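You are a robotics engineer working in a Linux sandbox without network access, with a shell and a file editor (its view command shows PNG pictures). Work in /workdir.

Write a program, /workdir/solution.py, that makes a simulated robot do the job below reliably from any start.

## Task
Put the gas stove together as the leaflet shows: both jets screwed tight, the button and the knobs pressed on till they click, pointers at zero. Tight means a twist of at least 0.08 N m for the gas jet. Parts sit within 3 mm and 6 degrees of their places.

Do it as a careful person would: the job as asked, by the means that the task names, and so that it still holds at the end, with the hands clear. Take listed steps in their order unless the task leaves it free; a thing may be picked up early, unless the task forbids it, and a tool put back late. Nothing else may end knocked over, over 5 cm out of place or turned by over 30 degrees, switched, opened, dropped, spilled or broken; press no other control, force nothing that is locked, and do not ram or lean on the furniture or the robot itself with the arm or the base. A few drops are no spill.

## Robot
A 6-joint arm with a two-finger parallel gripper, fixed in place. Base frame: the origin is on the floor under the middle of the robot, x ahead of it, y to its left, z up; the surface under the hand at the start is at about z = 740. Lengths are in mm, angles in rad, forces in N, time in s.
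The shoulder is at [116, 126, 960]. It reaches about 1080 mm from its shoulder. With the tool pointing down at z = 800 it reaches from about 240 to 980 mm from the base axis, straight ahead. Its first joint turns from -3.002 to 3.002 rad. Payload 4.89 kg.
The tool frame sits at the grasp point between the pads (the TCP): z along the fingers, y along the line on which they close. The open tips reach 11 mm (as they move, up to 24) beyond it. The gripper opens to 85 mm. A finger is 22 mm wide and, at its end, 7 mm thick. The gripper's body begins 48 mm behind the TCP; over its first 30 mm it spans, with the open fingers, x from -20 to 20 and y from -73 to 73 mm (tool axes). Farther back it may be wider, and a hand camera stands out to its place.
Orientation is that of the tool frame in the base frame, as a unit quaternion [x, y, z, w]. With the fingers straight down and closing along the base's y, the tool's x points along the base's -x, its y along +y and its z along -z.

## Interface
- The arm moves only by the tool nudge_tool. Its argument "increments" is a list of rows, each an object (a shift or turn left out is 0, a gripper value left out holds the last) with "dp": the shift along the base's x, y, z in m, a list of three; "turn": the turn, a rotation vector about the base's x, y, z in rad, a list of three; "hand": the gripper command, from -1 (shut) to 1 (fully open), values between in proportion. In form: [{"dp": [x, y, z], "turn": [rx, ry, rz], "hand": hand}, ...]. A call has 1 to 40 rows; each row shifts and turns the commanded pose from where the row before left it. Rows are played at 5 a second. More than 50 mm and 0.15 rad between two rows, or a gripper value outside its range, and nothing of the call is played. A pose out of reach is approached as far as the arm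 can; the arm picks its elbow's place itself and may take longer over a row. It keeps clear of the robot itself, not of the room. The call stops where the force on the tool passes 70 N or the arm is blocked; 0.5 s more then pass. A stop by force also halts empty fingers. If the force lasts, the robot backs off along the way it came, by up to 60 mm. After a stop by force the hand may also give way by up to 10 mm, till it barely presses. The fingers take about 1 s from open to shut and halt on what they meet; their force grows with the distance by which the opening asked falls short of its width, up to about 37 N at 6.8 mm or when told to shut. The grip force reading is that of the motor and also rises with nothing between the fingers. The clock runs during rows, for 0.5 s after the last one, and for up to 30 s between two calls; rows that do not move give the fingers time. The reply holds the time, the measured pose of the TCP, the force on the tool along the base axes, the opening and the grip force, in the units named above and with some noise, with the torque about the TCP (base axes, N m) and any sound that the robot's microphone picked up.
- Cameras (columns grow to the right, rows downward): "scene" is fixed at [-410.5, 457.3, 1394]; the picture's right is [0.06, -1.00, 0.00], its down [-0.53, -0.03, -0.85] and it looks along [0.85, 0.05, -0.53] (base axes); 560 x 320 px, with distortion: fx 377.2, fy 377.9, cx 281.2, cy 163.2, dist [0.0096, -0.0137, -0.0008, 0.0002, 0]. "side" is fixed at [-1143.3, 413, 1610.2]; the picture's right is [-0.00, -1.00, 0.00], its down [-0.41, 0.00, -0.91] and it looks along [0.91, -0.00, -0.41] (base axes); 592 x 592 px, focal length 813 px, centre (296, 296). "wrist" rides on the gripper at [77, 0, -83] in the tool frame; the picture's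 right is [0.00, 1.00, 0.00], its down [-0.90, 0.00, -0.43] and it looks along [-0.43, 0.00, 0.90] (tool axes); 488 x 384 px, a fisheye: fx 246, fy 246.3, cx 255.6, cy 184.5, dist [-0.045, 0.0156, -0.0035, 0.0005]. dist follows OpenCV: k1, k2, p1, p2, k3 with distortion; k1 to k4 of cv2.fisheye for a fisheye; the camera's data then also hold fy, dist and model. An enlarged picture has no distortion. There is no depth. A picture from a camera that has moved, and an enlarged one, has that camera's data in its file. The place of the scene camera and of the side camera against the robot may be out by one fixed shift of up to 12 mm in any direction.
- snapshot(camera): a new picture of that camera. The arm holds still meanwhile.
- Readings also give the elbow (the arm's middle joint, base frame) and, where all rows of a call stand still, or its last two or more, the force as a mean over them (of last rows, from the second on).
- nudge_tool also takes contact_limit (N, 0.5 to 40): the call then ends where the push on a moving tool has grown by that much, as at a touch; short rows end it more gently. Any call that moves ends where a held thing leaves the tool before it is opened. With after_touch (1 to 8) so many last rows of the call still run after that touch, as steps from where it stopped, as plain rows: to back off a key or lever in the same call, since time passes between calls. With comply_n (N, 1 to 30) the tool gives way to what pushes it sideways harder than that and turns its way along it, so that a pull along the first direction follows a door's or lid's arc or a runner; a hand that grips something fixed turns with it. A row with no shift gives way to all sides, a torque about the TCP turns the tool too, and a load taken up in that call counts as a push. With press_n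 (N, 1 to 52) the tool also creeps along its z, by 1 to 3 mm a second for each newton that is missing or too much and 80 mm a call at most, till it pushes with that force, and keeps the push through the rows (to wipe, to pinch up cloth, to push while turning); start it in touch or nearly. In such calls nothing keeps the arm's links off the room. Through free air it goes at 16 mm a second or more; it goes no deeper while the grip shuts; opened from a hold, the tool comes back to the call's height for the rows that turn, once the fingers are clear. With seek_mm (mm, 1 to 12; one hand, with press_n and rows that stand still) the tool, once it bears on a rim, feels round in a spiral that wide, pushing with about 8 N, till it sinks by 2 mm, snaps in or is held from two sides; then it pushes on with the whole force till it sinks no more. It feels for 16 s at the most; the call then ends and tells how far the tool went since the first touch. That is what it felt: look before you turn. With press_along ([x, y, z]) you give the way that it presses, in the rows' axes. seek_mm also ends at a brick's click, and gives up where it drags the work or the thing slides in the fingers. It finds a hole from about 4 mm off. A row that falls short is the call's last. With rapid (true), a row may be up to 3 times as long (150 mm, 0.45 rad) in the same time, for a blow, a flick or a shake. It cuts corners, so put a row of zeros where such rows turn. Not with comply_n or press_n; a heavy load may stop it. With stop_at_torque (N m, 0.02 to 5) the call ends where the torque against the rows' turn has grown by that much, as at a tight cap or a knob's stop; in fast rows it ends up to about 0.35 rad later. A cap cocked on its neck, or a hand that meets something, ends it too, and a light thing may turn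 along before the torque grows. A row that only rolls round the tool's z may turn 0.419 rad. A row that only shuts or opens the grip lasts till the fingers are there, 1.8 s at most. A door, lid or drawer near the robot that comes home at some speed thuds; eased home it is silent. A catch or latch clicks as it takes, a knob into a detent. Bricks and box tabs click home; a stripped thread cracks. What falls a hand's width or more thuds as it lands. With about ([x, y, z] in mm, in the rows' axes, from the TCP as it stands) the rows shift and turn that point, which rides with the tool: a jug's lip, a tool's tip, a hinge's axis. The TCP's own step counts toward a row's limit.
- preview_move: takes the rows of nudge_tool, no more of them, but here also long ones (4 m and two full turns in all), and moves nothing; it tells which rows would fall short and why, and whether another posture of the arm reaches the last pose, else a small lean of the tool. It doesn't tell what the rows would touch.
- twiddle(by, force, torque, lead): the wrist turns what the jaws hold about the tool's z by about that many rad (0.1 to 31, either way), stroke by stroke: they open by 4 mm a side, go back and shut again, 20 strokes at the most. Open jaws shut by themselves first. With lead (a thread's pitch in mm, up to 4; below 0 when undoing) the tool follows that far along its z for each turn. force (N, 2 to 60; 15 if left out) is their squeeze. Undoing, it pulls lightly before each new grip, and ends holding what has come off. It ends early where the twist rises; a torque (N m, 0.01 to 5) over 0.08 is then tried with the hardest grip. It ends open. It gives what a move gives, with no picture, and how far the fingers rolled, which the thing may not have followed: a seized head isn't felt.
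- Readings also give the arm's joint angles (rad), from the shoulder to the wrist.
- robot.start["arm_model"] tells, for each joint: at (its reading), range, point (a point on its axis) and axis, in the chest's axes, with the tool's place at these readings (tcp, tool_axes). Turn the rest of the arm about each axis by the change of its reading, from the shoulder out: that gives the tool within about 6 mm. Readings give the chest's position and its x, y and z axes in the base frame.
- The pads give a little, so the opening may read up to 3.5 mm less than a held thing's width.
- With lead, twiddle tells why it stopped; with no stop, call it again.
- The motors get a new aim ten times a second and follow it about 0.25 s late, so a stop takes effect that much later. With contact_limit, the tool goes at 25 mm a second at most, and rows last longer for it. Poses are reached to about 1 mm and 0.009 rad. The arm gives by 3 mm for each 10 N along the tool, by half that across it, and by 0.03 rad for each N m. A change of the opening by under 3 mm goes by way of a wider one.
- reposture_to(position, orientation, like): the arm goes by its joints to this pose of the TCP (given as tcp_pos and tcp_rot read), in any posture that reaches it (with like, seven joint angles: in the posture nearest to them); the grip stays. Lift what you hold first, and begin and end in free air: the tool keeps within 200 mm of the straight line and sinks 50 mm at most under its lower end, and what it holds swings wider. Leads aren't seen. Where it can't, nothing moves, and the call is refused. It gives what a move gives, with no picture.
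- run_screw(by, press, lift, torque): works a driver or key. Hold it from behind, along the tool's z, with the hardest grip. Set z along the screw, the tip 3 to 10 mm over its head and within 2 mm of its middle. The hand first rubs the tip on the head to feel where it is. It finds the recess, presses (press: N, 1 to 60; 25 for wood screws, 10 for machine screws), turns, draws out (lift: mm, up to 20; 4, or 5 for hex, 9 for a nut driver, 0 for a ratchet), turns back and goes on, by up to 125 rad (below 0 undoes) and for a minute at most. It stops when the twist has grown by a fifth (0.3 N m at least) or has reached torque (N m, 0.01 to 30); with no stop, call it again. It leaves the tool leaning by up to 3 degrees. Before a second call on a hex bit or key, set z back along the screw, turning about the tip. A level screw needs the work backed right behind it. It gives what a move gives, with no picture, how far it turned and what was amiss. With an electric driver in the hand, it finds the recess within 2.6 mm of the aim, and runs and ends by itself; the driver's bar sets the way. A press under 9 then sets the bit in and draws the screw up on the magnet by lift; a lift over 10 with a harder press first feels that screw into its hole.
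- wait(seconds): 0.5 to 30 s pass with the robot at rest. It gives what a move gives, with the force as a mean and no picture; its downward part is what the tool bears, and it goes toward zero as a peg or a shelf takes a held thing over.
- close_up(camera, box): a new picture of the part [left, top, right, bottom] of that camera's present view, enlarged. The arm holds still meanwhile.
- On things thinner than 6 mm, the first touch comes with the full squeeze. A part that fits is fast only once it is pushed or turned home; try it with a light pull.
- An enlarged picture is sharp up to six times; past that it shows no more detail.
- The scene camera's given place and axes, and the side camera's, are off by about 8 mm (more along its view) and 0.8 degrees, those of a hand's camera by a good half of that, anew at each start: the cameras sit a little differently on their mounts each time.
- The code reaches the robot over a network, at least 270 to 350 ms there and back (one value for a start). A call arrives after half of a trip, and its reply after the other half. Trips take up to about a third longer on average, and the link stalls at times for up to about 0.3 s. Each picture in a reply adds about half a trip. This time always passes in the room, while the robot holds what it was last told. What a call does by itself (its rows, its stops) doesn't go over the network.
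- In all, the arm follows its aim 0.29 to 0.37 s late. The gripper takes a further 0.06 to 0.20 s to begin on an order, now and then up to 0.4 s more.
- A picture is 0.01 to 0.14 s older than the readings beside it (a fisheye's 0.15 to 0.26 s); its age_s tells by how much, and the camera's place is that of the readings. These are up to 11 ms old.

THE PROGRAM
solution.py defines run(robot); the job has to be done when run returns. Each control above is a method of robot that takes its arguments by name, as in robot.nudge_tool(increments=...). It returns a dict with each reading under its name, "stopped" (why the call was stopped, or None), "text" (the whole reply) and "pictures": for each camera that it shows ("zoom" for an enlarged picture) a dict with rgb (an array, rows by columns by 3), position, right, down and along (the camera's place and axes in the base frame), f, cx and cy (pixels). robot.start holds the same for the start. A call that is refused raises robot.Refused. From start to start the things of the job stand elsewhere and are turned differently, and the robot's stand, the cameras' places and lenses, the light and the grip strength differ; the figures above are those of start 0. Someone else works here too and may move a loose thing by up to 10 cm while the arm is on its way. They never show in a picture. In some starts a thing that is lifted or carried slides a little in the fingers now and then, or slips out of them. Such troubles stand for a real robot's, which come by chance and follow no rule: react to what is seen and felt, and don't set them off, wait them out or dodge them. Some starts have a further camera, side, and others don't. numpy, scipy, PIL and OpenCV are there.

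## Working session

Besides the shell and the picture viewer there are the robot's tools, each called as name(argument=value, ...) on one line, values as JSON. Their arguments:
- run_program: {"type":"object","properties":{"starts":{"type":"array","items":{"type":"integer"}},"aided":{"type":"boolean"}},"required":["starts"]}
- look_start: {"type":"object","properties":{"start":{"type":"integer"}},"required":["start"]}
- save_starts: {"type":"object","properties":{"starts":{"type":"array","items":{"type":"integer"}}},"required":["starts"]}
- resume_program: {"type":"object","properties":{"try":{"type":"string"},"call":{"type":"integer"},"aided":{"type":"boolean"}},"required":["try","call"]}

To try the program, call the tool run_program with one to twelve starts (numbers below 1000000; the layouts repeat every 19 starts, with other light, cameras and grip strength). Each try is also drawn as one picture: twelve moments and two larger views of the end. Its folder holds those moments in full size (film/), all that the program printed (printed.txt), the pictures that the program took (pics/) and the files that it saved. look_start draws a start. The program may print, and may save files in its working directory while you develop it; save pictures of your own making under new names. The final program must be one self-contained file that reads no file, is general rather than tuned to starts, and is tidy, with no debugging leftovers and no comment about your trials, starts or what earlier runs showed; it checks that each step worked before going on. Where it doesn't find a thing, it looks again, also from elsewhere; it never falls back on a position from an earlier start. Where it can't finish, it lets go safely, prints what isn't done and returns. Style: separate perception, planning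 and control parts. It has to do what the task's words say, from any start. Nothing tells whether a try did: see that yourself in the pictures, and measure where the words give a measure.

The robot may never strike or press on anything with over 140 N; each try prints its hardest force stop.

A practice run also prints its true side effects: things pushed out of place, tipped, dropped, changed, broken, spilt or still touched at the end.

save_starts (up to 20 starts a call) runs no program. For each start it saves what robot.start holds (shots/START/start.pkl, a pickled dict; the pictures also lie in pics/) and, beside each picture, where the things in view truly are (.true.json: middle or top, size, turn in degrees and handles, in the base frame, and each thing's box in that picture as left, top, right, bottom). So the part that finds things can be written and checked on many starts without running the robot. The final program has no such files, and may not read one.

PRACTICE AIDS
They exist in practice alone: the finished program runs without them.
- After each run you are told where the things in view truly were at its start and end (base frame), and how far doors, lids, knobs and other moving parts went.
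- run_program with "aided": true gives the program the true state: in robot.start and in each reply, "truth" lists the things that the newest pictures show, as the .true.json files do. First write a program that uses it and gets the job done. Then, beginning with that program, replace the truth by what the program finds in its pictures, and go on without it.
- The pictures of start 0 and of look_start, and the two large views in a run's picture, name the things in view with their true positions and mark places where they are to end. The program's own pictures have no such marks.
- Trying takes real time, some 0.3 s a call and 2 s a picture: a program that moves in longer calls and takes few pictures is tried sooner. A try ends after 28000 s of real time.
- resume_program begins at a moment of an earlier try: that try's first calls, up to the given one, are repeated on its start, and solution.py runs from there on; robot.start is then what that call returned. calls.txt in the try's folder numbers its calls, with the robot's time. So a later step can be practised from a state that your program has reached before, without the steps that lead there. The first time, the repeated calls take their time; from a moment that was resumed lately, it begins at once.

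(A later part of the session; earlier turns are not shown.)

```bash
cd /workdir; cat src/p5_plan.py
```

```text
# ======================================================================================
# Planning
# ======================================================================================

OPEN = 85
SPARE = 6           # gap between each open finger and the part
HOVER = 80          # height over a grip from which the part is looked at
RETREAT = 35        # how far the fingers are drawn back from a part that they let go
ROLL_LIMIT = 2.95
LEAN_LIMIT = 1.15
CAMERA = np.array([77, 0, -83])     # the hand's camera in the tool's frame


class Setback(Exception):
    """A step did not work and may be tried again."""
    tries = 6


class Mishap(Setback):
    """A part is nowhere to be seen, or the arm has met something."""
    tries = 2


def raised(pose, height):
    return shift(z=height) @ pose


def tip_reach(opening):
    """How far the fingertips stand beyond the TCP."""
    return np.interp(opening, [0, 16, 30, 44, 58, 70, 85], [24, 24.2, 23.6, 22, 19.4, 16.4, 11.1])


@lru_cache(maxsize=None)
def hand_balls(opening):
    """Balls (x, y, z, radius) that cover the hand in the tool's frame."""
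    tip, half = tip_reach(opening), opening / 2
    finger = [(x, half + 6, tip - up, 7) for x in (-6, 6) for up in (7, 20)]
    finger += [(0, half + 17, tip - 45, 17), (0, half / 2 + 40, -55, 17), (0, half / 2 + 40, -82, 17),
               (0, 20, -70, 22)]
    body = [(0, 0, z, 41) for z in (-125, -175, -225, -265)] + [(-42, 0, -95, 20), (83, 0, -96, 21)]
    return np.array(finger + [(x, -y, z, radius) for x, y, z, radius in finger] + body)


def finger_ends(width):
    """Points on the ends of the fingers, from shut on that width to opened."""
    return np.array([(x, side * (width / 2 + out), tip_reach(width))
                     for x, side, out in product(np.linspace(-11, 11, 5), (-1, 1), np.linspace(0, 7 + SPARE, 3))])


def part_balls(kind, pose):
    """Balls on the edges of a part at that pose."""
    points = apply(pose, SOLIDS[kind].shape[::3 if kind in BARS else 8, :3])
    return np.c_[points, np.zeros(len(points))]


def fouls(kind, held, width):
    """Whether the hand would meet the part elsewhere than between its pads."""
    x, y, z = apply(held, SOLIDS[kind].shape[:, :3]).T
    at_fingers = (abs(x) < 12) & (abs(y) > width / 2 + 2) & (abs(y) < width / 2 + SPARE + 10) & (z < tip_reach(width))
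    return (at_fingers | ((abs(x) < 25) & (abs(y) < 75) & (z < -40))).any()


def is_at(kind, pose, home):
    """Whether a part at that pose sits in its home."""
    miss = inverse(home) @ pose
    if kind in BARS:    # it may lean aside in its sockets until the other bar crosses it
        feet = np.outer((-1, 1), (kind.half_length, 0, 0))
        return np.linalg.norm(apply(miss, feet) - feet, axis=1).max() < 4 and tilt_of(miss) < 0.14
    return np.linalg.norm(kind.middle(miss) - kind.height / 2 * UP) < 2.8 and tilt_of(miss) < 0.09


def grip_on(kind, yaw, along, across, lean):
    """The tool's pose in a part's frame."""
    tips = max(kind.tips, kind.floor + 11 * abs(np.sin(lean)))
    return turn(z=yaw) @ shift(along, across, tips) @ turn(x=-kind.cant * np.sign(across)) \
        @ DOWN @ turn(y=lean) @ shift(z=-tip_reach(kind.width))


def aimed(place, target, yaw, ahead=0.15):
    """The tool's pose with the camera at place that has target a little ahead of the fingers' direction."""
    sight = turn(z=yaw)[:3, :3] @ [np.sin(ahead), 0, -np.cos(ahead)]
    wanted = unit(target - place)
    tilt = unit(np.cross(sight, wanted)) * np.arccos(np.clip(sight @ wanted, -1, 1))
    return shift(*place) @ turn(*tilt) @ turn(z=yaw) @ DOWN @ shift(*-CAMERA)


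# spare: reach left over; fold: how much farther the elbow can shut; room: below 0 where the arm nears the robot's
# body or itself; swing and roll: the first and the last joint; balls cover the wrist.
Posture = namedtuple("Posture", "spare fold room swing roll balls")
Grasp = namedtuple("Grasp", "tool width")


class Reach:
    """The arm's kinematics, with the elbow up."""

    def __init__(self, start):
        model = start["arm_model"]
        points, axes = np.array(model["point"]) + start["chest position"], np.array(model["axis"])
        tcp = np.array(model["tcp"]) + start["chest position"]

        def off_axis(point, joint):
            return np.linalg.norm(np.cross(point - points[joint], axes[joint]))

        self.base = points[0]
        self.upper, self.lower = off_axis(points[3], 1), off_axis(points[4], 3)
        self.hand = off_axis(tcp, 5)
        wrist = tcp - self.hand * axes[6]
        self.aside, self.link = (wrist - self.base) @ axes[1], off_axis(wrist, 4)

    def solve(self, tool):
        along, ahead = tool[:3, 2], -tool[:3, 0]
        wrist = tool[:3, 3] - self.hand * along
        x, y, _ = wrist - self.base
        swing = np.arctan2(y, x) - np.arcsin(min(1, self.aside / np.hypot(x, y)))
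        left = np.array([-np.sin(swing), np.cos(swing), 0])
        link = unit(np.cross(along, left))
        joint = wrist - self.link * link
        span = np.linalg.norm(joint - self.aside * left - self.base)
        bend = np.arccos(min(1, (self.upper ** 2 + span ** 2 - self.lower ** 2) / (2 * self.upper * span)))
        lean_back = np.arcsin((joint - self.base)[2] / span) + bend - np.pi / 2
        room = min(np.interp(swing, [0.15, 0.45, 1.2, 1.75, 2.1], [0.5, 0.24, 0.22, 0.09, -0.06]) - lean_back,
                   (np.hypot(x, y) - np.interp(wrist[2], [1060, 1160], [285, 225])) / 400, (span - 175) / 400)
        return Posture(spare=self.upper + self.lower - span, fold=span - 175, room=room,
                       swing=swing, roll=np.arctan2(np.cross(link, ahead) @ along, link @ ahead),
                       balls=np.c_[joint - np.outer([-15, 65, 145], left), [52, 48, 57]])

    def yaw_for(self, point, roll):
        """The yaw of the tool that puts its last joint at roll over that point."""
        return self.solve(shift(*point) @ DOWN).swing - roll

    def within(self, tool, spare=20):
        """The pose, moved towards or away from the base until the arm can hold it."""
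        out = unit((tool[:3, 3] - self.base) * [1, 1, 0])
        for _ in range(60):
            posture = self.solve(tool)
            if posture.spare >= spare and posture.room >= 0:
                break
            tool = shift(*out * (5 if posture.room < 0 else -5)) @ tool
        return tool

    def between(self, start, goal):
        """A function from 0..1 to the poses on the way, and the way's length and angle."""
        yaws = [yaw_of(pose @ DOWN) for pose in (start, goal)]
        leans = [rotvec(pose @ DOWN @ turn(z=-yaw)) for pose, yaw in zip((start, goal), yaws)]
        first, last = self.solve(start), self.solve(goal)
        spin = wrap(last.swing - first.swing) - (last.roll - first.roll)
        spin += wrap(yaws[1] - yaws[0] - spin)
        way, tilt = goal[:3, 3] - start[:3, 3], leans[1] - leans[0]

        def pose(share):
            return shift(*start[:3, 3] + share * way) @ turn(*leans[0] + share * tilt) \
                @ turn(z=yaws[0] + share * spin) @ DOWN
        return pose, np.linalg.norm(way), abs(spin) + np.linalg.norm(tilt)


def block(pose, half, radius, height):
    """An obstacle: an upright box with round corners whose top is that high over the pose."""
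    return np.r_[pose[:2, 3], yaw_of(pose), half, radius, pose[2, 3] + height]


def part_blocks(part):
    if tilt_of(part.pose) < 0.09:
        return [block(part.pose, (part.kind.half_length, 0), part.kind.radius, part.kind.height)]
    return [block(shift(*ball[:3]), (0, 0), 4, 0) for ball in part_balls(part.kind, part.pose)]


def hollow_dish_blocks(pose):
    rim = [block(pose @ turn(z=np.pi * k / 8) @ shift(52.5), (2.5, 10), 0, DISH.height) for k in range(16)]
    return rim + [block(pose, (0, 0), DISH.radius, 3)]


def distances(blocks, points):
    """From each point to the nearest block."""
    x, y, yaw, half_x, half_y, radius, top = np.array(blocks).T
    dx, dy = points[..., :1] - x, points[..., 1:2] - y
    along = abs(dx * np.cos(yaw) + dy * np.sin(yaw)) - half_x
    across = abs(dy * np.cos(yaw) - dx * np.sin(yaw)) - half_y
    beside = np.hypot(np.maximum(along, 0), np.maximum(across, 0)) - radius
    beside += np.minimum(np.maximum(along, across), 0)
    above = points[..., 2:] - top
    outside = np.hypot(np.maximum(beside, 0), np.maximum(above, 0))
    return (outside + np.minimum(np.maximum(beside, above), 0)).min(-1)


def cheapest(choices, further_cost):
    """Of costs and choices, the choice that is cheapest with its further cost; None if there is none."""
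    least, best = np.inf, None
    for cost, choice in sorted(choices, key=lambda entry: entry[0])[:40]:
        if cost < least:
            cost += further_cost(choice)
            least, best = (cost, choice) if cost < least else (least, best)
    return best


@dataclass
class World:
    """What is known of the scene, and the choices that depend on it."""
    reach: Reach
    table: np.ndarray = None        # on the table under the stove, x away from the robot
    stove: np.ndarray = None
    leaflet: tuple = None
    rims: list = field(default_factory=list)
    racks: list = field(default_factory=list)
    loose: list = field(default_factory=list)
    seated: list = field(default_factory=list)      # kinds and places on the stove
    failed: list = field(default_factory=list)      # poses of the tool that did not work in the present step

    def home(self, kind, place):
        return self.stove @ place @ shift(z=kind.seat)

    def note_racks(self):
        racks = [block(part.pose, (92, 20.5), 0, 22) for part in self.loose if part.kind in BARS]
        self.racks = racks + [old for old in self.racks if all(np.hypot(*(old - new)[:2]) > 15 for new in racks)]

    def stove_block(self):
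        return block(self.stove @ STOVE_MIDDLE, STOVE_HALF, 0, 0)

    def leaflet_blocks(self):
        if self.leaflet is None:
            return []
        frame, half, run = self.leaflet
        return [block(frame @ shift(y=run * height + 40), (half, 40), 0, height + 10) for height in range(0, 310, 20)]

    def blocks(self, but=None, without=None):
        """All obstacles, leaving out those whose middle is under the pose but, and the part without."""
        blocks = [one for part in self.loose if part is not without for one in part_blocks(part)]
        for kind, place in self.seated:
            home = self.home(kind, place)
            blocks += hollow_dish_blocks(home) if kind is DISH else part_blocks(Part(kind, home))
        blocks += [block(self.stove @ at, (9.3, 6.3), 0, 12) for at in SOCKETS]
        blocks += [block(self.stove @ at, (0, 0), 11, 24) for at in (LEFT, RIGHT)]
        blocks += [block(self.stove @ at, (0, 0), 7, 16) for at in SPINDLES]
        blocks = [one for one in blocks if but is None or np.linalg.norm(one[:2] - but[:2, 3]) > 6]
        blocks += [block(self.table, (2000, 2000), 0, 0), self.stove_block()]
        return blocks + self.racks + self.leaflet_blocks()

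    def inside_rims(self, points):
        return np.min([limit - points @ normal for normal, limit in self.rims] + [0 * points[..., 0] + 999], 0)

    def is_free(self, points):
        """Whether a loose part could stand at those points of the table."""
        free = (distances([self.stove_block()], points) > 4) & (self.inside_rims(points) > -20)
        if self.leaflet is not None:
            across, behind, _ = np.moveaxis(apply(inverse(self.leaflet[0]), points), -1, 0)
            free &= (behind < -4) | (abs(across) > self.leaflet[1] + 0.25 * behind)
        return free

    def is_vacant(self, points):
        return distances(self.blocks(), points) > 0

    def cover(self, level, kind):
        """The obstacles over that level that hide a part of that kind, or might be taken for it."""
        return [one for one in self.blocks() if one[-1] > level[2, 3] + 1
                and not (SOLIDS[kind].colour == "dark" and any(one is rack for rack in self.racks))]

    def odd_spots(self, views, kind, first, first_views):
        """Marks and places where a part of that kind may have fallen since the world first was seen."""
        table = Plan(self.table @ shift(-50, 0, 8), (430, 700), 2)
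        stove = Plan(self.stove @ STOVE_MIDDLE @ shift(z=8), STOVE_HALF - 4, 2)
        return [spot for plan, level in ((table, self.table), (stove, self.stove))
                for spot in find_odd_spots((views, self.cover(level, kind)), (first_views, first.cover(level, kind)),
                                           plan, self.inside_rims(plan.points()) > 3, kind)]

    def resting_places(self, kind, spot, reach):
        """Places near the spot where the middle of a fallen part could lie."""
        grain = grain_of(kind)
        around = lattice(reach, grain, *np.eye(3)[:2])
        around = around[np.linalg.norm(around, axis=1) <= reach] + spot * [1, 1, 0]
        blocks = [one for one in self.blocks() if distances([one], np.r_[spot[:2], 0]) < reach + kind.size]
        levels = self.table[2, 3] + np.arange(3, STOVE_HEIGHT + 110, grain)
        places = np.vstack([around + level * UP for level in levels])
        gaps = distances(blocks, places)
        places = places[(gaps < kind.size / 2 + 2) & (gaps > (-30 if kind in BARS else 0)) & (self.inside_rims(places) > -5)]
        others = [*self.loose, *(Part(one, self.home(one, place)) for one, place in self.seated)]
        for other in others:
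            if other.kind in BARS:
                places = places[np.linalg.norm(places - other.middle, axis=1) > 15]
        return places

    def landings(self, part, last):
        """Poses near which a part may have come down that was last held at that pose."""
        homes = [self.home(part.kind, place) for place in (LEFT, RIGHT)]
        leads = [(15, last)] + [(np.linalg.norm((pose - last)[:2, 3]), pose) for pose in (part.pose, *homes)]
        return [pose for gap, pose in sorted(leads, key=lambda lead: lead[0]) if gap < 150]

    def levelled(self, part):
        """The pose of a part that seems to stand upright, without its small errors."""
        x, y, z = part.middle - part.kind.height / 2 * UP
        z = next((level[2, 3] for level in (self.table, self.stove) if abs(level[2, 3] - z) < 2.5), z)
        return shift(x, y, z) @ turn(z=yaw_of(part.pose))

    def over(self, kind, home, held):
        """The tool's pose that holds a part over its home."""
        return self.reach.within(home @ shift(z=kind.lead + 30) @ inverse(held), 0)

    def balls(self, tool, opening, load=None):
        balls = hand_balls(opening) if load is None else np.r_[hand_balls(opening), load]
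        return np.r_[np.c_[apply(tool, balls[:, :3]), balls[:, 3]], self.reach.solve(tool).balls]

    def overhang(self, balls):
        """How far the balls stand out over the table's two ends and its back, where there may be walls."""
        outs = [(balls[:, :3] @ normal + balls[:, 3]).max() - limit for normal, limit in self.rims[1:]]
        return np.array(outs or [-999.0] * 3)

    def cost(self, tool, opening, blocks, lift):
        """How awkward it is to work at that pose and to rise by lift from it."""
        low, high = self.reach.solve(tool), self.reach.solve(raised(tool, lift))
        spare, roll = min(low.spare, high.spare), low.roll
        if spare < 8 or min(low.fold, high.room) < 0 or abs(roll) > ROLL_LIMIT or tilt_of(tool @ DOWN) > LEAN_LIMIT:
            return np.inf
        balls = self.balls(tool, opening)
        gaps = np.r_[distances(blocks, balls[:, :3]) - balls[:, 3], -self.overhang(balls).max()]
        margins = np.r_[np.where(balls[:, 3] < 10, 8, 18), 18]
        return (np.maximum(0, margins - gaps) ** 2).sum() + 3 * max(0, 20 - spare) + roll ** 2

    def seating(self, kind, held, home, roll=None):
        """The cost and the turn about its axis with which the held part best goes to its home."""
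        blocks, choices = self.blocks(but=home), []
        for yaw in 2 * np.pi * np.arange(kind.stances) / kind.stances:
            tool = home @ turn(z=yaw) @ inverse(held)
            cost = self.cost(tool, kind.width + 2 * SPARE, blocks, kind.lead + 40)
            if roll is not None:
                cost += 30 * (self.reach.solve(tool).roll - roll) ** 2
            choices.append((cost, yaw))
        return min(choices)

    def hidden(self, point, radius, camera, blocks):
        """Whether something stands between a camera and what lies within radius of the point."""
        shares = np.linspace(0.1, 0.6, 6)
        return any(distances(blocks, point + np.outer(shares, camera - point)) < radius * (1 - shares))

    def lookout(self, target, distance, towards, tool):
        """A pose of the tool from which the camera sees the target from about that direction."""
        blocks, roll = self.blocks(but=shift(*target)), self.reach.solve(tool).roll
        sides = [slope * outward(np.array(k * np.pi / 6)) + UP for slope in (0.3, 0.6, 0.9) for k in range(12)]
        for farther in (1, 1.4, 2):
            choices = []
            for side, twist in product([towards, UP, *sides], np.arange(-2.4, 2.5, 0.8)):
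                place = target + farther * distance * unit(side)
                pose = aimed(place, target, self.reach.yaw_for(place, twist), 0.25)
                cost = self.cost(pose, OPEN, blocks, 0) + 200 * np.linalg.norm(unit(side) - unit(towards))
                cost += 60 * self.hidden(target, 8, place, blocks) + 30 * tilt_of(pose @ DOWN) + 4 * abs(twist - roll)
                choices.append((cost, pose))
            cost, pose = min(choices, key=lambda choice: choice[0])
            if cost < 600:
                return pose
        raise Setback("there is no safe place to look from")

    def grasp(self, part, home, tool):
        """The best grasp on a part that stands upright, or None if it is out of reach."""
        kind, blocks = part.kind, self.blocks(but=part.pose, without=part)
        roll, top = self.reach.solve(tool).roll, apply(part.pose, kind.height * UP)
        choices = []
        for (yaw, along, across), lean in product(kind.grips, np.arange(-6, 7) * 0.08):
            pose = part.pose @ grip_on(kind, yaw, along, across, lean)
            cost = self.cost(pose, kind.width + 2 * SPARE, blocks, 115 if kind in BARS else HOVER)
            if cost < np.inf:
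                cost += (1500 if kind is JET else 400) * abs(lean) + abs(along) / 2 + 25 * (along > 0)
                cost += 60 * self.hidden(top, kind.radius, apply(raised(pose, HOVER), CAMERA), blocks)
                cost += self.dislike(pose)
                choices.append((cost + 2 * abs(self.reach.solve(pose).roll - roll), pose))
        return cheapest([(cost, Grasp(pose, kind.width)) for cost, pose in choices],
                        lambda grasp: self.seating(kind, inverse(grasp.tool) @ part.pose, home)[0])

    def can_go_home(self, kind, held, width, home):
        """Whether a part that had fallen needs no new grip: it is a bar, held by its flanks and well from above."""
        return kind in BARS and width == kind.width and self.seating(kind, held, home)[0] < 200

    def rescue(self, part, home):
        """The best grasp with which to stand a fallen part up, or None if it is out of reach."""
        def further_cost(grasp):
            held = inverse(grasp.tool) @ part.pose
            return 0 if self.can_go_home(kind, held, grasp.width, home) else 200 + self.standing(kind, held, grasp.width)[0]

        kind, blocks = part.kind, self.blocks(without=part)
        offsets = np.array(list(product(np.arange(-9, 9.1, 1.5), [0], np.arange(1, 7))))
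        bites = np.minimum(11 - abs(offsets[:, 0]), offsets[:, 2]) - 0.1 * abs(offsets[:, 0])
        choices = []
        for (frame, width), lean in product(SOLIDS[kind].holds, np.arange(-7, 8) * 0.15):
            hold = part.pose @ frame
            if abs(hold[2, 1]) > 0.7:
                continue
            hold[:3, 0] = unit(np.cross(UP, hold[:3, 1]))
            hold[:3, 2] = np.cross(hold[:3, 0], hold[:3, 1])
            pose = hold @ turn(y=lean) @ shift(z=-tip_reach(width))
            gaps = distances(blocks, apply(pose, finger_ends(width) + offsets[:, None])).min(1)
            worth = bites - 3 * np.maximum(0, (-1 if kind in BARS else 1) - gaps)
            pose = pose @ shift(*offsets[worth.argmax()])
            held = inverse(pose) @ part.pose
            if not fouls(kind, held, width):
                last_lean = tilt_of(inverse(held) @ DOWN)
                cost = self.cost(pose, width + 2 * SPARE, blocks, 60) + 12 * (6 - worth.max()) ** 2
                cost += 80 * (tilt_of(pose @ DOWN) + last_lean) + 300 * max(0, last_lean - 0.8)
                choices.append((cost + self.dislike(pose), Grasp(pose, width)))
        return cheapest(choices, further_cost)

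    def dislike(self, tool):
        return 150 * sum(np.linalg.norm(rotvec(inverse(tool) @ old)) < 0.7 for old in self.failed)

    def standing(self, kind, held, width):
        """The cost and the tool's pose with which the held part is set on the table, as upright as can be."""
        blocks, grip, choices = self.blocks(), inverse(held), []
        for cost, pose in self.bar_rests(0.04 * (width == kind.width)) if kind in BARS else self.rests(kind, grip):
            part_low = apply(pose, SOLIDS[kind].shape[:, :3])[:, 2].min()
            low = min(part_low, apply(pose @ grip, finger_ends(width))[:, 2].min())
            tool = raised(pose @ grip, self.table[2, 3] - low)
            cost += max(self.cost(shift(*way) @ tool, width + 2 * SPARE, blocks, 60)
                        for way in (0 * UP, self.off_the_wall(kind, pose)))
            choices.append((cost + 10 * (part_low - low) + self.dislike(tool), tool))
        return min(choices, key=lambda choice: choice[0])

    def rests(self, kind, grip):
        """Costs and poses on a free spot that leave a part tilted no more than the hand's lean calls for."""
        spot, lean, axis = self.free_spot(kind), tilt_of(grip @ DOWN), unit(np.cross(grip[:3, 2], -UP))
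        return [(500 * (lean - limit), spot @ turn(z=yaw) @ turn(*(lean - limit) * axis))
                for limit in {min(lean, limit) for limit in (0.6, 0.75, 0.9, 1.05)} for yaw in np.arange(12) * np.pi / 6]

    def bar_rests(self, lean):
        """Costs and poses of a bar that leans against the stove's front or ends, or else lies on a free spot."""
        foot = self.stove @ STOVE_MIDDLE @ shift(z=-STOVE_HEIGHT)
        length, depth = STOVE_HALF + 5 + lean * STOVE_HEIGHT
        sides = [turn(z=np.pi) @ shift(x, depth) for x in (-90, -45, 0, 45, 90)]
        sides += [turn(z=yaw) @ shift(0, length) for yaw in (-np.pi / 2, np.pi / 2)]
        others = [one for part in self.loose for one in part_blocks(part)] + self.racks + self.leaflet_blocks()
        rests = []
        for side in sides:
            poses = [foot @ side @ turn(x=lean) @ turn(z=yaw) for yaw in (0, np.pi)]
            regrip = min(self.cost(pose @ grip_on(LOWER_BAR, 0, 0, 0, 0), 18, self.blocks(), 115) for pose in poses)
            room = distances(others, part_balls(LOWER_BAR, poses[0])[:, :3]).min(initial=99) if others else 99
            rests += [(regrip + 2 * max(0, 25 - room) ** 2, pose) for pose in poses if room > 6]
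        spot = self.free_spot(LOWER_BAR)
        return rests + [(500, spot @ turn(z=yaw) @ turn(x=roll) @ shift(z=-LOWER_BAR.height / 2))
                        for yaw in np.arange(6) * np.pi / 3 for roll in (-np.pi / 2, np.pi / 2)]

    def off_the_wall(self, kind, pose):
        """The way from where a bar stands against the stove to where it can come down freely; zero for other rests."""
        if not (kind in BARS and Part(kind, pose).upright):
            return np.zeros(3)
        return 20 * pose[:3, 1] * np.sign(pose[:3, 1] @ (pose - self.table)[:3, 3])

    def free_spot(self, kind):
        """A roomy place on the table, in easy reach."""
        points = lattice(400, 20, *np.eye(3)[:2])
        points = apply(self.table, points[points[:, 0] < 30])
        blocks = [one for one in self.blocks() if one[-1] > self.table[2, 3] + 1]
        room = np.minimum(distances(blocks, points), self.inside_rims(points) - 40)
        away = np.linalg.norm((points - self.reach.base)[:, :2], axis=1)
        return shift(*points[np.argmax(np.minimum(room, kind.size / 2 + 65) - abs(away - 520) / 10)])

    def is_clear(self, tool, opening, load=None, margin=15):
        balls = self.balls(tool, opening, load)
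        return (distances(self.blocks(), balls[:, :3]) - balls[:, 3]).min() > margin

    def route(self, start, goal, opening, load=None):
        """Waypoints that lead over all obstacles: up, across and down."""
        def poses(a, b):
            pose, length, angle = self.reach.between(a, b)
            return [pose(share) for share in np.linspace(0, 1, int(2 + length / 20 + angle / 0.15))]

        def overhang(tool):
            return max(-10, *self.overhang(self.balls(tool, opening, load)))

        def inwards(pose):
            return shift(*120 * unit((self.table - pose)[:3, 3] * [1, 1, 0])) @ pose

        def round_the_robot(a, b, depth=3):
            tightest = min(poses(a, b), key=lambda pose: self.reach.solve(pose).room)
            if depth == 0 or self.reach.solve(tightest).room > -0.02:
                return [b]
            via = self.reach.within(tightest, 8)
            return round_the_robot(a, via, depth - 1) + round_the_robot(via, b, depth - 1)

        for level in max(start[2, 3], goal[2, 3]) + np.arange(0, 300, 15):
            way = [self.reach.within(raised(pose, level - pose[2, 3]), 8) for pose in (start, goal)]
            if max(map(overhang, poses(*way))) > max(map(overhang, way)) + 3:
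                way[1:1] = map(inwards, way)
            way[1:] = [pose for a, b in zip(way, way[1:]) for pose in round_the_robot(a, b)]
            if all(self.is_clear(pose, opening, load) for a, b in zip(way, way[1:]) for pose in poses(a, b)):
                break
        return way + [goal]
```

```bash
cd /workdir; sed -n 1,140p src/p4_find.py; cat dev/lib.py; cat dev/tail.py
```

```text
def ramp(values, low, high):
    return np.clip((values - low) / (high - low), 0, 1)


def colour(rgb, name):
    """How well each pixel has that colour, from 0 to 1."""
    red, green, blue = rgb[..., 0], rgb[..., 1], rgb[..., 2]
    if name == "red":
        return ramp((red - np.maximum(green, blue)) / (red + 10), 0.3, 0.45)
    if name == "yellow":
        return ramp((np.minimum(red, 1.3 * green) - blue) / (red + 10), 0.2, 0.45)
    grey = 1 - ramp(np.ptp(rgb, axis=-1) / (rgb.max(-1) + 10), 0.2, 0.4)
    if name == "dark":
        light = rgb.mean(-1)
        return grey * (1 - ramp(light / np.percentile(light, 65), 0.45, 0.85))
    return grey


def correlate(image, kernel):
    return cv2.filter2D(image, -1, kernel.astype(np.float32), borderType=cv2.BORDER_CONSTANT)


class Plan:
    """A level grid of 2 * half mm round a frame, onto which views are laid as seen from above."""

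    def __init__(self, frame, half, step):
        self.frame, self.step = frame, step
        self.count = 8 * np.ceil(np.array(half) / (4 * step)).astype(int)

    def local(self, columns, rows):
        return (np.stack([columns, rows], -1) - (self.count - 1) / 2) * self.step

    def point(self, columns, rows, height=0.0):
        flat = self.local(columns, rows)
        return apply(self.frame, np.concatenate([flat, 0 * flat[..., :1] + height], -1))

    def points(self):
        return self.point(*np.meshgrid(*map(np.arange, self.count)))

    def offsets(self, span):
        """The x and y of a kernel's cells."""
        cells = int(span / self.step)
        return np.stack(np.meshgrid(*[np.arange(-cells, cells + 1) * self.step] * 2), -1)

    def lay(self, view, height=0.0):
        """The view's colours at that height, and how well it shows each cell."""
        points = self.point(*np.meshgrid(*[np.arange(1.5, n, 4) for n in self.count]), height)
        pixels = view.project(points)
        across, down = np.moveaxis(view.slopes(points), -1, 0)
        past_fingers = (down < 0.12) | ((abs(across) < 0.25) & (down < 0.5))
        towards = view.place - points
        weight = (view.inside(pixels, 8) & past_fingers & (np.hypot(across, down) < 1.4)) \
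            * (view.focal[0] * towards[..., 2] / (towards ** 2).sum(-1)) ** 2
        size = tuple(map(int, self.count))
        return sample(view.rgb, cv2.resize(pixels, size)), cv2.resize(weight.astype(np.float32), size)

    def merge(self, views, height=0.0):
        """The mean colours and edge field of the views at that height."""
        colours, edges, weights = (np.zeros((*self.count[::-1], n), np.float32) for n in (3, 2, 1))
        for view in views:
            rgb, weight = self.lay(view, height)
            x, y, width, length = cv2.boundingRect((weight > 0).astype(np.uint8))
            if width:
                shown = np.s_[y:y + length, x:x + width]
                rgb, weight = rgb[shown], weight[shown][..., None]
                colours[shown] += rgb * weight
                edges[shown] += edge_field(rgb, 0.6) * weight
                weights[shown] += weight
        return colours / (weights + 1e-3), edges / (weights + 1e-3)

    def best_oblong(self, image, half, flank, yaws):
        """For each cell, how well the image shows an oblong there and nothing beside it, and its yaw."""
        offsets = self.offsets(np.hypot(*half) + flank)
        best, best_yaw = np.full(image.shape, -1.0), np.zeros(image.shape)
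        for yaw in yaws:
            beyond = (abs(offsets @ turn(z=yaw)[:2, :2]) - half).max(-1)
            within, beside = beyond < 0, (beyond > flank / 4) & (beyond < flank)
            marks = correlate(image, within / within.sum() - 0.6 * beside / beside.sum())
            best_yaw[marks > best] = yaw
            best = np.maximum(best, marks)
        return best, best_yaw

    def peaks(self, marks, spacing, count):
        """The best cells of a map, each with its mark, place and index."""
        marks, found = marks.astype(np.float32), []
        for _ in range(count):
            row, column = np.unravel_index(marks.argmax(), marks.shape)
            found.append((marks[row, column], self.point(column, row), (row, column)))
            cv2.circle(marks, (int(column), int(row)), int(spacing / self.step), -9, -1)
        return found


# ---------------------------------------------------------------- the stove and the camera's mount

def spot_stove(view, plan):
    """The mark and rough pose of the blue top's middle; its front and back are not told apart."""
    pixels = view.project(plan.points())
    rgb, shown = sample(view.rgb, pixels), view.inside(pixels)
    shown &= rgb.max(-1) > 12
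    if not shown.any():
        return 0.0, plan.frame
    tint = np.log((rgb[..., 2] + 5) / (rgb[..., 0] + 5))
    tint = (tint - np.median(tint[shown])) * shown
    blue = ramp(tint / max(0.7, blur(tint, 40 / plan.step).max()), 0.5, 0.85)
    marks, yaws = plan.best_oblong(blue, STOVE_HALF, 30, np.radians(np.arange(0, 180, 3)))
    mark, place, cell = plan.peaks(marks, 1, 1)[0]
    return mark, shift(*place) @ turn(z=yaw_of(plan.frame) + yaws[cell])


def find_specks(view, frame):
    """Where the view shows the enamel's white specks on the level of that frame."""
    plan = Plan(frame, (200, 130), 0.5)
    rgb, weight = plan.lay(view)
    soft = blur(rgb, 2)
    enamel = ((soft[..., 2] - soft[..., 0] > 0.18 * soft[..., 2] + 3) & (weight > 0)).astype(np.uint8)
    enamel = cv2.erode(cv2.morphologyEx(enamel, cv2.MORPH_CLOSE, np.ones((7, 7))), np.ones((13, 13)),
                       borderValue=0) > 0
    if not enamel.any():
        return np.zeros((0, 3))
    light = rgb[..., 0] + rgb[..., 1]
    spot = blur(light, 1.1) - blur(light, 2.8)
    least = max(4, 7.5 * np.median(abs(spot[enamel])))
    y, x = np.nonzero((spot == cv2.dilate(spot, np.ones((7, 7)))) & (spot > least) & enamel)
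    top = 4 * spot[y, x] + 1e-6
    left, right, above, below = spot[y, x - 1], spot[y, x + 1], spot[y - 1, x], spot[y + 1, x]
    return plan.point(x + (right - left) / (top - 2 * left - 2 * right),
                      y + (below - above) / (top - 2 * above - 2 * below))


def pair_up(first, second, reach, tolerance):
    """Indices of the points that agree on the likeliest shift between two sets."""
    shifts = (first[:, None, :2] - second[None, :, :2]).reshape(-1, 2)
    shifts = shifts[np.hypot(*shifts.T) < reach]
    if len(shifts) == 0:
        return np.zeros((2, 0), int)
    votes = cKDTree(shifts).query_ball_point(shifts, tolerance, return_length=True)
    gaps, partners = cKDTree(second[:, :2]).query(first[:, :2] - shifts[votes.argmax()])
    return np.array([np.nonzero(gaps < tolerance)[0], partners[gaps < tolerance]])
import sys,pickle,json,time,glob,os; sys.path[:0]=['/workdir/dev','/workdir']
for f in sorted(glob.glob('/workdir/src/p*.py')): exec(compile(open(f).read(),f,'exec'))
from mont import mont
np.set_printoptions(suppress=True,linewidth=200)
def draw(view,shape,pose,zoom=1,col=(0,255,0),im=None):
    f=EdgeFit.__new__(EdgeFit); f.shape=shape
    if im is None: im=cv2.resize((255*(view.rgb/255)**.7).astype(np.uint8)[...,::-1],None,fx=zoom,fy=zoom,interpolation=cv2.INTER_CUBIC)
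    _,px,n=f.visible(pose,view)
    for p in (px+.5)*zoom-.5: cv2.circle(im,tuple(int(round(v*16)) for v in p),16,col,-1,cv2.LINE_AA,4)
    return im
def log(run):
    d=glob.glob(f'/workdir/runs/{run}')[0]; out=[]
    with open(d+'/log.pkl','rb') as f:
        while True:
            try: out.append(pickle.load(f))
            except EOFError: break
    files={}
    for j in sorted(glob.glob(d+'/pics/*.json'),key=lambda f:int(f.split('/')[-1].split('_')[0])):
        if 'true' not in j: files.setdefault(j.split('_')[-1][:-5],[]).append(j[:-5]+'.png')
    n={c:0 for c in files}
    for name,k,r in out:
        for c,p in r.get('pictures',{}).items():
            p['file']=files[c][n[c]] if c in n and n[c]<len(files[c]) else None; n[c]=n.get(c,0)+1; files.setdefault(c,[])
    return out
def pic(p):
    p=dict(p); p['rgb']=cv2.imread(p['file'])[...,::-1].copy(); return p

def notes(run,tag=None):
    out=[]
    with open(f'/workdir/runs/{run}/notes.pkl','rb') as f:
        while True:
            try: out.append(pickle.load(f))
            except EOFError: return [n for n in out if tag in (None,n['tag'])]
KINDS={k.name:k for k,_ in STEPS}
def eye_of(run):
    n=notes(run,'take_stock')
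    if n: return n[0]['eye']
    st=run.split('start')[1]
    return state_of(st)['eye']
def state_of(st):
    f=sorted(glob.glob(f'/workdir/dev/cache_st_*_start{st}.pkl'))
    return pickle.load(open(f[-1],'rb')) if f else notes(f'016_start{st}','take_stock')[0]
def view_at(L,c,eye): return View(pic(list(L[c][2]['pictures'].values())[0]),eye[2],eye[1])
def held_pairs(run):
    L=log(run); eye=eye_of(run); out=[]; first=None
    for n in notes(run,'view_of_held'):
        n['view']=view_at(L,n['call'],eye); n['truth']=L[n['call']][2].get('truth'); n['kind']=KINDS[n['kind']]
        if 'hand' in L[n['call']-1][1].get('increments',[{}])[0] and L[n['call']-1][1]['increments'][0]['hand']==-1: first=n
        else: out.append((first,n))
    return out
def world_from(n,run):
    L=log(run); w=n['world']; W=World(Reach(L[0][2]),w['table'],w['stove'],w['leaflet'],w['rims'],w['racks'],[Part(KINDS[k],p,True,s) for k,p,s in w['loose']],[(KINDS[k],p) for k,p in w['seated']])
    return W,[view_at(L,c,w['eye']) for c in n['calls']]
def paint(kind,views,pose):
    f=SolidFit(kind,views); ims=[]
    for v in views:
        im=(255*(v.rgb/255)**.7).astype(np.uint8)[...,::-1].copy()
        for p in f.visible(pose,v)[1]: cv2.circle(im,tuple(int(round(x*16)) for x in p),20,(0,255,0),-1,cv2.LINE_AA,4)
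        ims.append(im)
    return ims


# ---- practice only: logs every call
import pickle as _pk, time as _tm, traceback as _tb, builtins as _bi
_N=[0,0.0]; _T0=[_tm.time()]
class _Log:
    def __init__(s, robot):
        s._r=robot; s._f=open('log.pkl','wb'); s.start=robot.start; s.Refused=robot.Refused; s._put('start',{},robot.start)
    def _put(s,name,k,r):
        q=dict(r); q['pictures']={c:{a:b for a,b in p.items() if a!='rgb'} for c,p in r.get('pictures',{}).items()}
        _pk.dump((name,k,q),s._f); s._f.flush(); _N[1]=r.get('time',_N[1])
    def __getattr__(s,name):
        def f(**k):
            if _tm.time()-_T0[0]>globals().get('_WATCH',1500): raise SystemExit
            r=getattr(s._r,name)(**k); _N[0]+=1; s._put(name,k,r)
            if r.get('pictures'): _P.append(_N[0]); _truth[0]=r.get('truth')
            if r.get('stopped') or 'heard' in r or name=='twiddle' or 'press_n' in k:
                print('     ',name,{a:b for a,b in k.items() if a not in('increments','press_along')},'z',r['tcp_pos'][2],'F',r['wrist_force'],'w',r['width'],'|',(r.get('stopped') or '')[:70],'|',r.get('heard',''))
            return r
        return f
_out=[None]
def print(*a):
    _bi.print(f'[{_N[0]} {_N[1]:.0f}s]',*a,file=_out[0],flush=True)
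def _s(v):
    if isinstance(v,Kind): return v.name
    if isinstance(v,Part): return f'{v.kind.name}@{_s(v.pose)}'
    if isinstance(v,np.ndarray) and v.shape==(4,4):
        u=v if v[2,2]>0 else v@DOWN
        return '(%.1f %.1f %.1f y%.1f t%.1f)'%(*v[:3,3],np.degrees(yaw_of(u)),np.degrees(tilt_of(u)))
    if isinstance(v,np.ndarray) and v.shape==(3,): return '%.0f,%.0f'%tuple(v[:2])
    if isinstance(v,(float,np.floating)): return '%.2f'%v
    if isinstance(v,(tuple,list)) and len(v)<20: return '['+' '.join(filter(None,map(_s,v)))+']'
    if isinstance(v,(bool,int,str,np.bool_,type(None))): return str(v)
    return ''
def _trace(owner,name,args=True,extra=None,before=False):
    g=globals(); f=getattr(owner,name,None) if owner else g.get(name)
    if f is None: return
    def w(*a,**k):
        if before: print('==',name,' '.join(filter(None,map(_s,a))))
        r=f(*a,**k)
        if not before and not (name=='fit_standing' and a[3]==12): print(' ',name,' '.join(filter(None,map(_s,a))) if args else '','->',_s(r),extra(*a) if extra else '')
        return r
    setattr(owner,name,w) if owner else g.__setitem__(name,w)
_trace(Job,'put_on',before=True); _trace(Job,'overview',before=True)
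_trace(Job,'take_stock',False,lambda j,*a:'%d parts, strays %s'%(len(j.world.loose),_s([p for p in j.world.loose if p.stray]))); _trace(Job,'study_stove',False,lambda j,*a:_s(j.world.stove)+' err '+_s(j.eye.error))
_trace(Job,'take',False,lambda j,*a:'w %.1f tool %s'%(j.arm.width,_s(j.arm.pose)))
_trace(Job,'insert',False,lambda j,h,*a:'feet '+str(j.feet(h).round(1).tolist()[:1+(j.part.kind in BARS)]))
_trace(Job,'set_down',before=True); _trace(Job,'is_home',False)
_trace(World,'odd_spots',False)
_truth=[None]
def _tr(kind,at):
    ts=[t for t in _truth[0] or [] if kind.name in t['name']]
    if not ts: return 'no truth'
    t=min(ts,key=lambda t:np.linalg.norm(np.array(t['centre'])-at)); return 'TRUE d%s t%s'%((at-t['centre']).round().astype(int).tolist(),t.get('tilt'))
_ff=fit_fallen
def fit_fallen(kind,views,places,guess,vac):
    t=_tm.process_time(); p,q=_ff(kind,views,places,guess,vac); m=kind.middle(p)
    print('  fallen',kind.name,'near',places.mean(0).round().astype(int).tolist(),'->',m.round().astype(int).tolist(),'t%.0f q%.2f'%(np.degrees(tilt_of(p)),q),_tr(kind,m),'%.0fs'%(_tm.process_time()-t))
    _note('fallen',kind=kind.name,spot=places.mean(0),guess=guess,pose=p,q=q,truth=_truth[0],calls=_P[-3:],world=_pw[0]()); return p,q
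_pw=[None]; _P=[]
_ji=Job.__init__
def _init(j,r):
    _ji(j,r); w=j.world
    _pw[0]=lambda:dict(table=w.table,stove=w.stove,leaflet=w.leaflet,rims=w.rims,racks=w.racks,seated=[(k.name,p) for k,p in w.seated],loose=[(p.kind.name,p.pose,p.stray) for p in w.loose],eye=(j.eye.mount,j.eye.bias,j.eye.error))
Job.__init__=_init
_trace(Job,'sway',False,lambda j,h,*a:'feet '+str(j.feet(h).round(1).tolist())); _trace(Job,'level_bar',False,lambda j:_s(inverse(j.held)))
for _n in ('seat','click','cross'): _trace(Job,_n,False,lambda j,h,*a:'over %.1f'%j.height_over(h))
for _n in ('fit_held','fit_seated','fit_lean','fit_standing'): _trace(None,_n)
_nf=[None]
def _note(tag,**k):
    if _nf[0] is None: _nf[0]=open('notes.pkl','wb')
    _pk.dump(dict(tag=tag,call=_N[0],**k),_nf[0]); _nf[0].flush()
def _noting(owner,name,data):
    f=getattr(owner,name,None)
    if f is None: return
    def w(j,*a,**k):
        r=f(j,*a,**k); _note(name,**data(j,*a)); return r
    setattr(owner,name,w)
_noting(Job,'view_of_held',lambda j:dict(kind=j.part.kind.name,tool=j.arm.pose,held=j.held,width=j.arm.width))
_noting(Job,'take_stock',lambda j,*a:dict(eye=(j.eye.mount,j.eye.bias,j.eye.error),stove=j.world.stove,specks=j.specks,leaflet=j.world.leaflet,rims=j.world.rims,loose=[(p.kind.name,p.pose) for p in j.world.loose],seated=len(j.world.seated)))
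_noting(Job,'put_on',lambda j,k,p:dict(kind=k.name,home=j.world.home(k,p)))
_al=Arm.align
def _align(a):
    g=a.aim; n=_N[0]; m0=inverse(g)@a.pose; _al(a); m=inverse(g)@a.pose
    _note('align',n=_N[0]-n,before=m0,after=m)
Arm.align=_align
_run=run
def run(robot):
    _out[0]=open('out.txt','w'); _T0[0]=_tm.time()
    try: _run(_Log(robot))
    except SystemExit: print('WATCHDOG')
    except Exception: print(_tb.format_exc()); _bi.print('CRASH')
```

```bash
cd /workdir; sed -n 1,177p src/p3_view.py; grep -n "small burner cap" runs/034_start32/out.txt | head -30; tail -22 runs/034_start32/out.txt | cut -c1-220
```

```text
# ======================================================================================
# Perception
# ======================================================================================

def blur(image, sigma):
    return cv2.GaussianBlur(image, (0, 0), sigma)


def sample(image, pixels):
    pixels = pixels.astype(np.float32)
    return cv2.remap(image, pixels[..., 0], pixels[..., 1], cv2.INTER_LINEAR)


def edge_field(rgb, sigma=0.8):
    """For each pixel the edge's doubled angle as a vector, of length 1 for any clear edge."""
    soft = blur(np.sqrt(rgb + 8), sigma)
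    dx, dy = (cv2.Sobel(soft, cv2.CV_32F, a, 1 - a) / 8 for a in (1, 0))
    xx, yy, xy = (cv2.transform(a * b, np.ones((1, 3))) for a, b in ((dx, dx), (dy, dy), (dx, dy)))
    strength = xx + yy + 0.03
    return cv2.merge([(xx - yy) / strength, 2 * xy / strength])


def doubled(normals):
    x, y = normals[..., 0], normals[..., 1]
    return np.stack([x * x - y * y, 2 * x * y], -1)


class View:
    """A picture and its camera. error and bias correct the place that the camera is given, gains its colours."""

    def __init__(self, picture, error=np.eye(4), bias=np.zeros(3), gains=1.0):
        self.picture, self.gains = picture, np.float32(gains)
        self.pose = shift(*(picture["position"] - bias))
        axes = np.array([picture[name] for name in ("right", "down", "along")]).T
        self.pose[:3, :3] = Rotation.from_matrix(axes).as_matrix()
        self.pose = self.pose @ error
        self.place = self.pose[:3, 3]
        self.focal = np.array([picture["f"], picture.get("fy", picture["f"])])
        self.centre = np.array([picture["cx"], picture["cy"]])
        self.size = np.array(picture["rgb"].shape[1::-1])

    @property
    def rgb(self):
        return self.picture["rgb"].astype(np.float32) * self.gains

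    def slopes(self, points):
        local = (np.asarray(points, float) - self.place) @ self.pose[:3, :3]
        return local[..., :2] / np.maximum(local[..., 2:], 1e-3)

    def bend(self, radius):
        """How far from the centre the lens puts a ray of that slope."""
        model, k = self.picture.get("model"), self.picture.get("dist")
        if model == "fisheye":
            angle = np.arctan(radius)
            return angle * np.polyval([*k[::-1], 1], angle ** 2)
        if model == "radial":
            return radius * np.polyval([k[4], k[1], k[0], 1], np.minimum(radius, 1.5) ** 2)
        return radius

    def project(self, points):
        slopes = self.slopes(points)
        radius = np.linalg.norm(slopes, axis=-1, keepdims=True) + 1e-9
        return slopes * self.bend(radius) / radius * self.focal + self.centre

    def rays(self, pixels):
        flat = (pixels - self.centre) / self.focal
        radii = np.tan(np.linspace(0, 1.5, 600))
        radius = np.interp(np.linalg.norm(flat, axis=-1, keepdims=True), self.bend(radii), radii)
        return unit(np.c_[unit(flat) * radius, np.ones(len(flat))]) @ self.pose[:3, :3].T

    def inside(self, pixels, margin=3):
        return ((pixels > margin) & (pixels < self.size - 1 - margin)).all(-1)

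    def scale(self, point):
        """Pixels for each mm at that point."""
        return self.focal[0] / ((point - self.place) @ self.pose[:3, 2])


class EdgeFit:
    """Lays a shape on the edges that one or more views show."""

    def __init__(self, shape, views):
        self.shape, self.views = shape, views
        self.images = [blur(np.sqrt(view.rgb + 8), 0.7) for view in views]
        self.fields = [edge_field(view.rgb, 1.0) for view in views]

    def visible(self, pose, view):
        """The shape's points that face the camera, their pixels and the edges' normals there."""
        shape = moved(self.shape, pose)
        towards = unit(view.place - shape[:, :3])
        first, second = ((towards * shape[:, k:k + 3]).sum(1) for k in (6, 9))
        seen = np.where(shape[:, 12] > 0, first * second < 0, np.maximum(first, second) > 0.12)
        pixels = view.project(shape[:, :3])
        seen &= view.inside(pixels, 6)
        along = unit(view.project(shape[seen, :3] + 0.1 * shape[seen, 3:6]) - pixels[seen])
        return self.shape[seen, :3], pixels[seen], along[:, ::-1] * [1, -1]

    def marks(self, pose):
        """How well the views bear out each visible point of the shape's edges."""
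        marks = [0.0]
        for view, field in zip(self.views, self.fields):
            _, pixels, normals = self.visible(pose, view)
            if len(pixels):
                marks.extend((sample(field, pixels[None])[0] * doubled(normals)).sum(1))
        return np.array(marks)

    def quality(self, pose):
        return self.marks(pose).mean()

    def search(self, poses, shifts, softness):
        """The best of the poses, each tried with all shifts (in base axes)."""
        fields = [blur(field, softness * view.scale(poses[0][:3, 3]))
                  for view, field in zip(self.views, self.fields)]
        best = -np.inf, poses[0]
        for pose in poses:
            marks, count = np.zeros(len(shifts)), 1
            for view, field in zip(self.views, fields):
                points, pixels, normals = self.visible(pose, view)
                if len(points):
                    points = apply(pose, points)
                    slope = np.stack([view.project(points + axis) - pixels for axis in np.eye(3)])
                    found = sample(field, pixels + np.tensordot(shifts, slope, 1))
                    marks += (found * doubled(normals)).sum((1, 2))
                    count += len(points)
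            if marks.max() / count > best[0]:
                best = marks.max() / count, shift(*shifts[marks.argmax()]) @ pose
        return best[1]

    def nearest_edges(self, image, pixels, normals, reach):
        """How far along its normal each pixel has an edge, and how clear that is."""
        steps = np.arange(-reach - 1, reach + 1.1, 0.5)
        profile = sample(image, pixels[:, None] + steps[:, None] * normals[:, None])
        strength = np.linalg.norm(profile[:, 2:] - profile[:, :-2], axis=-1)
        left, middle, right = strength[:, :-2], strength[:, 1:-1], strength[:, 2:]
        steps = steps[2:-2]
        worth = np.sqrt(middle) * np.exp(-(steps / reach) ** 2) * (middle >= np.maximum(left, right))
        at = np.arange(len(pixels)), worth.argmax(1)
        between = (right[at] - left[at]) / (4 * middle[at] - 2 * left[at] - 2 * right[at] + 1e-6)
        clear = (worth[at] > 0) * middle[at] ** 2 / (middle[at] ** 2 + 0.06)
        return steps[at[1]] + 0.5 * np.clip(between, -1, 1), clear

    def refine(self, pose, axes, free, reach=1.2):
        """Moves the pose onto the edges. free numbers the shifts (0-2) and turns (3-5) allowed in axes."""
        def step(pose, change):
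            whole = np.zeros(6)
            whole[list(free)] = change
            frame = axes.copy()
            frame[:3, 3] = apply(pose, self.shape[:, :3].mean(0))
            return frame @ shift(*whole[:3]) @ turn(*whole[3:] / 20) @ inverse(frame) @ pose

        for width in reach * np.array([1, 1, 0.7, 0.7, 0.5, 0.5, 0.4]):
            rows, gaps, weights = [], [], []
            for view, image in zip(self.views, self.images):
                points, pixels, normals = self.visible(pose, view)
                if len(points) < 5:
                    continue
                scale = view.scale(pose[:3, 3])
                span = max(2.0, width * scale)
                gap, clear = self.nearest_edges(image, pixels, normals, span)
                rows.append(np.stack([((view.project(apply(step(pose, change), points)) - pixels)
                                       * normals).sum(1) * 100 for change in np.eye(len(free)) / 100], 1))
                gaps.append(gap)
                weights.append(clear / (1 + (3 * gap / span) ** 2))
            if not rows:
                break
            rows, gaps, weights = np.vstack(rows), np.hstack(gaps), np.hstack(weights)
            normal = rows.T @ (rows * weights[:, None]) + np.eye(len(free))
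            pose = step(pose, np.linalg.solve(normal, rows.T @ (gaps * weights)))
        return pose


def lattice(span, step, *axes):
    """Shifts within span along each of the axes."""
    steps = np.arange(-span, span + step / 2, step)
    return np.array(list(product(steps, repeat=len(axes)))) @ np.array(axes, float)
112:[308 889s] == put_on small burner cap (90.0 0.0 0.0 y0.0 t0.0)
113:[310 895s]   fit_standing small burner cap [] (798.2 -31.1 740.1 y0.0 t0.0) 10 -> [(799.4 -30.8 740.1 y0.0 t0.0) 0.88] 
120:[350 980s]   fallen small burner cap near [758, 57, 754] -> [757, 56, 747] t1 q0.80 no truth 3s
121:[359 1010s]   fallen small burner cap near [757, 56, 754] -> [757, 56, 746] t1 q0.84 no truth 5s
122:[359 1010s] == put_on small burner cap (90.0 0.0 0.0 y0.0 t0.0)
123:[368 1041s]   fallen small burner cap near [757, 56, 754] -> [757, 56, 746] t1 q0.82 no truth 3s
124:[371 1050s]   fit_standing small burner cap [] (757.4 56.3 740.1 y-0.9 t0.0) 10 -> [(757.2 56.2 740.1 y-0.9 t0.0) 0.88] 
131:[408 1135s]   fallen small burner cap near [576, 437, 826] -> [573, 424, 792] t15 q0.43 no truth 5s
132:[414 1160s]   fallen small burner cap near [571, 447, 827] -> [571, 449, 846] t9 q0.47 no truth 7s
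133:[414 1160s] == put_on small burner cap (90.0 0.0 0.0 y0.0 t0.0)
139:[450 1231s] no small burner cap is to be seen
140:[451 1243s] == put_on small burner cap (90.0 0.0 0.0 y0.0 t0.0)
146:[488 1306s] no small burner cap is to be seen
147:[490 1319s] not done: small burner cap, lower pan bar, lower pan bar, upper pan bar, upper pan bar, button, knob, knob
[382 1076s]       nudge_tool {} z 905.0 F [-0.5, 0.5, -0.7] w 0.0 | stopped in row 21: the held thing left the tool; the commanded pose is | 
[382 1076s] the part has slipped out of the fingers
[383 1078s] == overview 
[401 1107s]   take_stock  -> None 7 parts, strays []
[401 1107s]   odd_spots  -> [[0.16 634,297] [0.08 408,762] [0.08 444,794] [0.08 925,275] [0.03 527,198] [0.01 627,421] [0.01 550,233] [0.01 602,388]] 
[408 1135s]   fallen small burner cap near [576, 437, 826] -> [573, 424, 792] t15 q0.43 no truth 5s
[414 1160s]   fallen small burner cap near [571, 447, 827] -> [571, 449, 846] t9 q0.47 no truth 7s
[414 1160s] == put_on small burner cap (90.0 0.0 0.0 y0.0 t0.0)
[414 1160s] == overview 
[432 1199s]   take_stock  -> None 7 parts, strays []
[432 1199s] == overview 
[450 1231s]   take_stock  -> None 7 parts, strays []
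[450 1231s]   odd_spots  -> [[0.15 633,296] [0.08 413,769] [0.08 446,796] [0.08 925,275] [0.02 529,201] [0.01 626,424] [0.01 553,236] [0.01 600,386]] 
[450 1231s] no small burner cap is to be seen
[451 1243s] == put_on small burner cap (90.0 0.0 0.0 y0.0 t0.0)
[451 1243s] == overview 
[470 1272s]   take_stock  -> None 7 parts, strays []
[470 1272s] == overview 
[488 1306s]   take_stock  -> None 7 parts, strays []
[488 1306s]   odd_spots  -> [[0.17 638,299] [0.08 408,762] [0.08 440,789] [0.08 925,275] [0.02 526,197] [0.01 549,232] [0.01 599,385] [0.00 503,419]] 
[488 1306s] no small burner cap is to be seen
[490 1319s] not done: small burner cap, lower pan bar, lower pan bar, upper pan bar, upper pan bar, button, knob, knob
```

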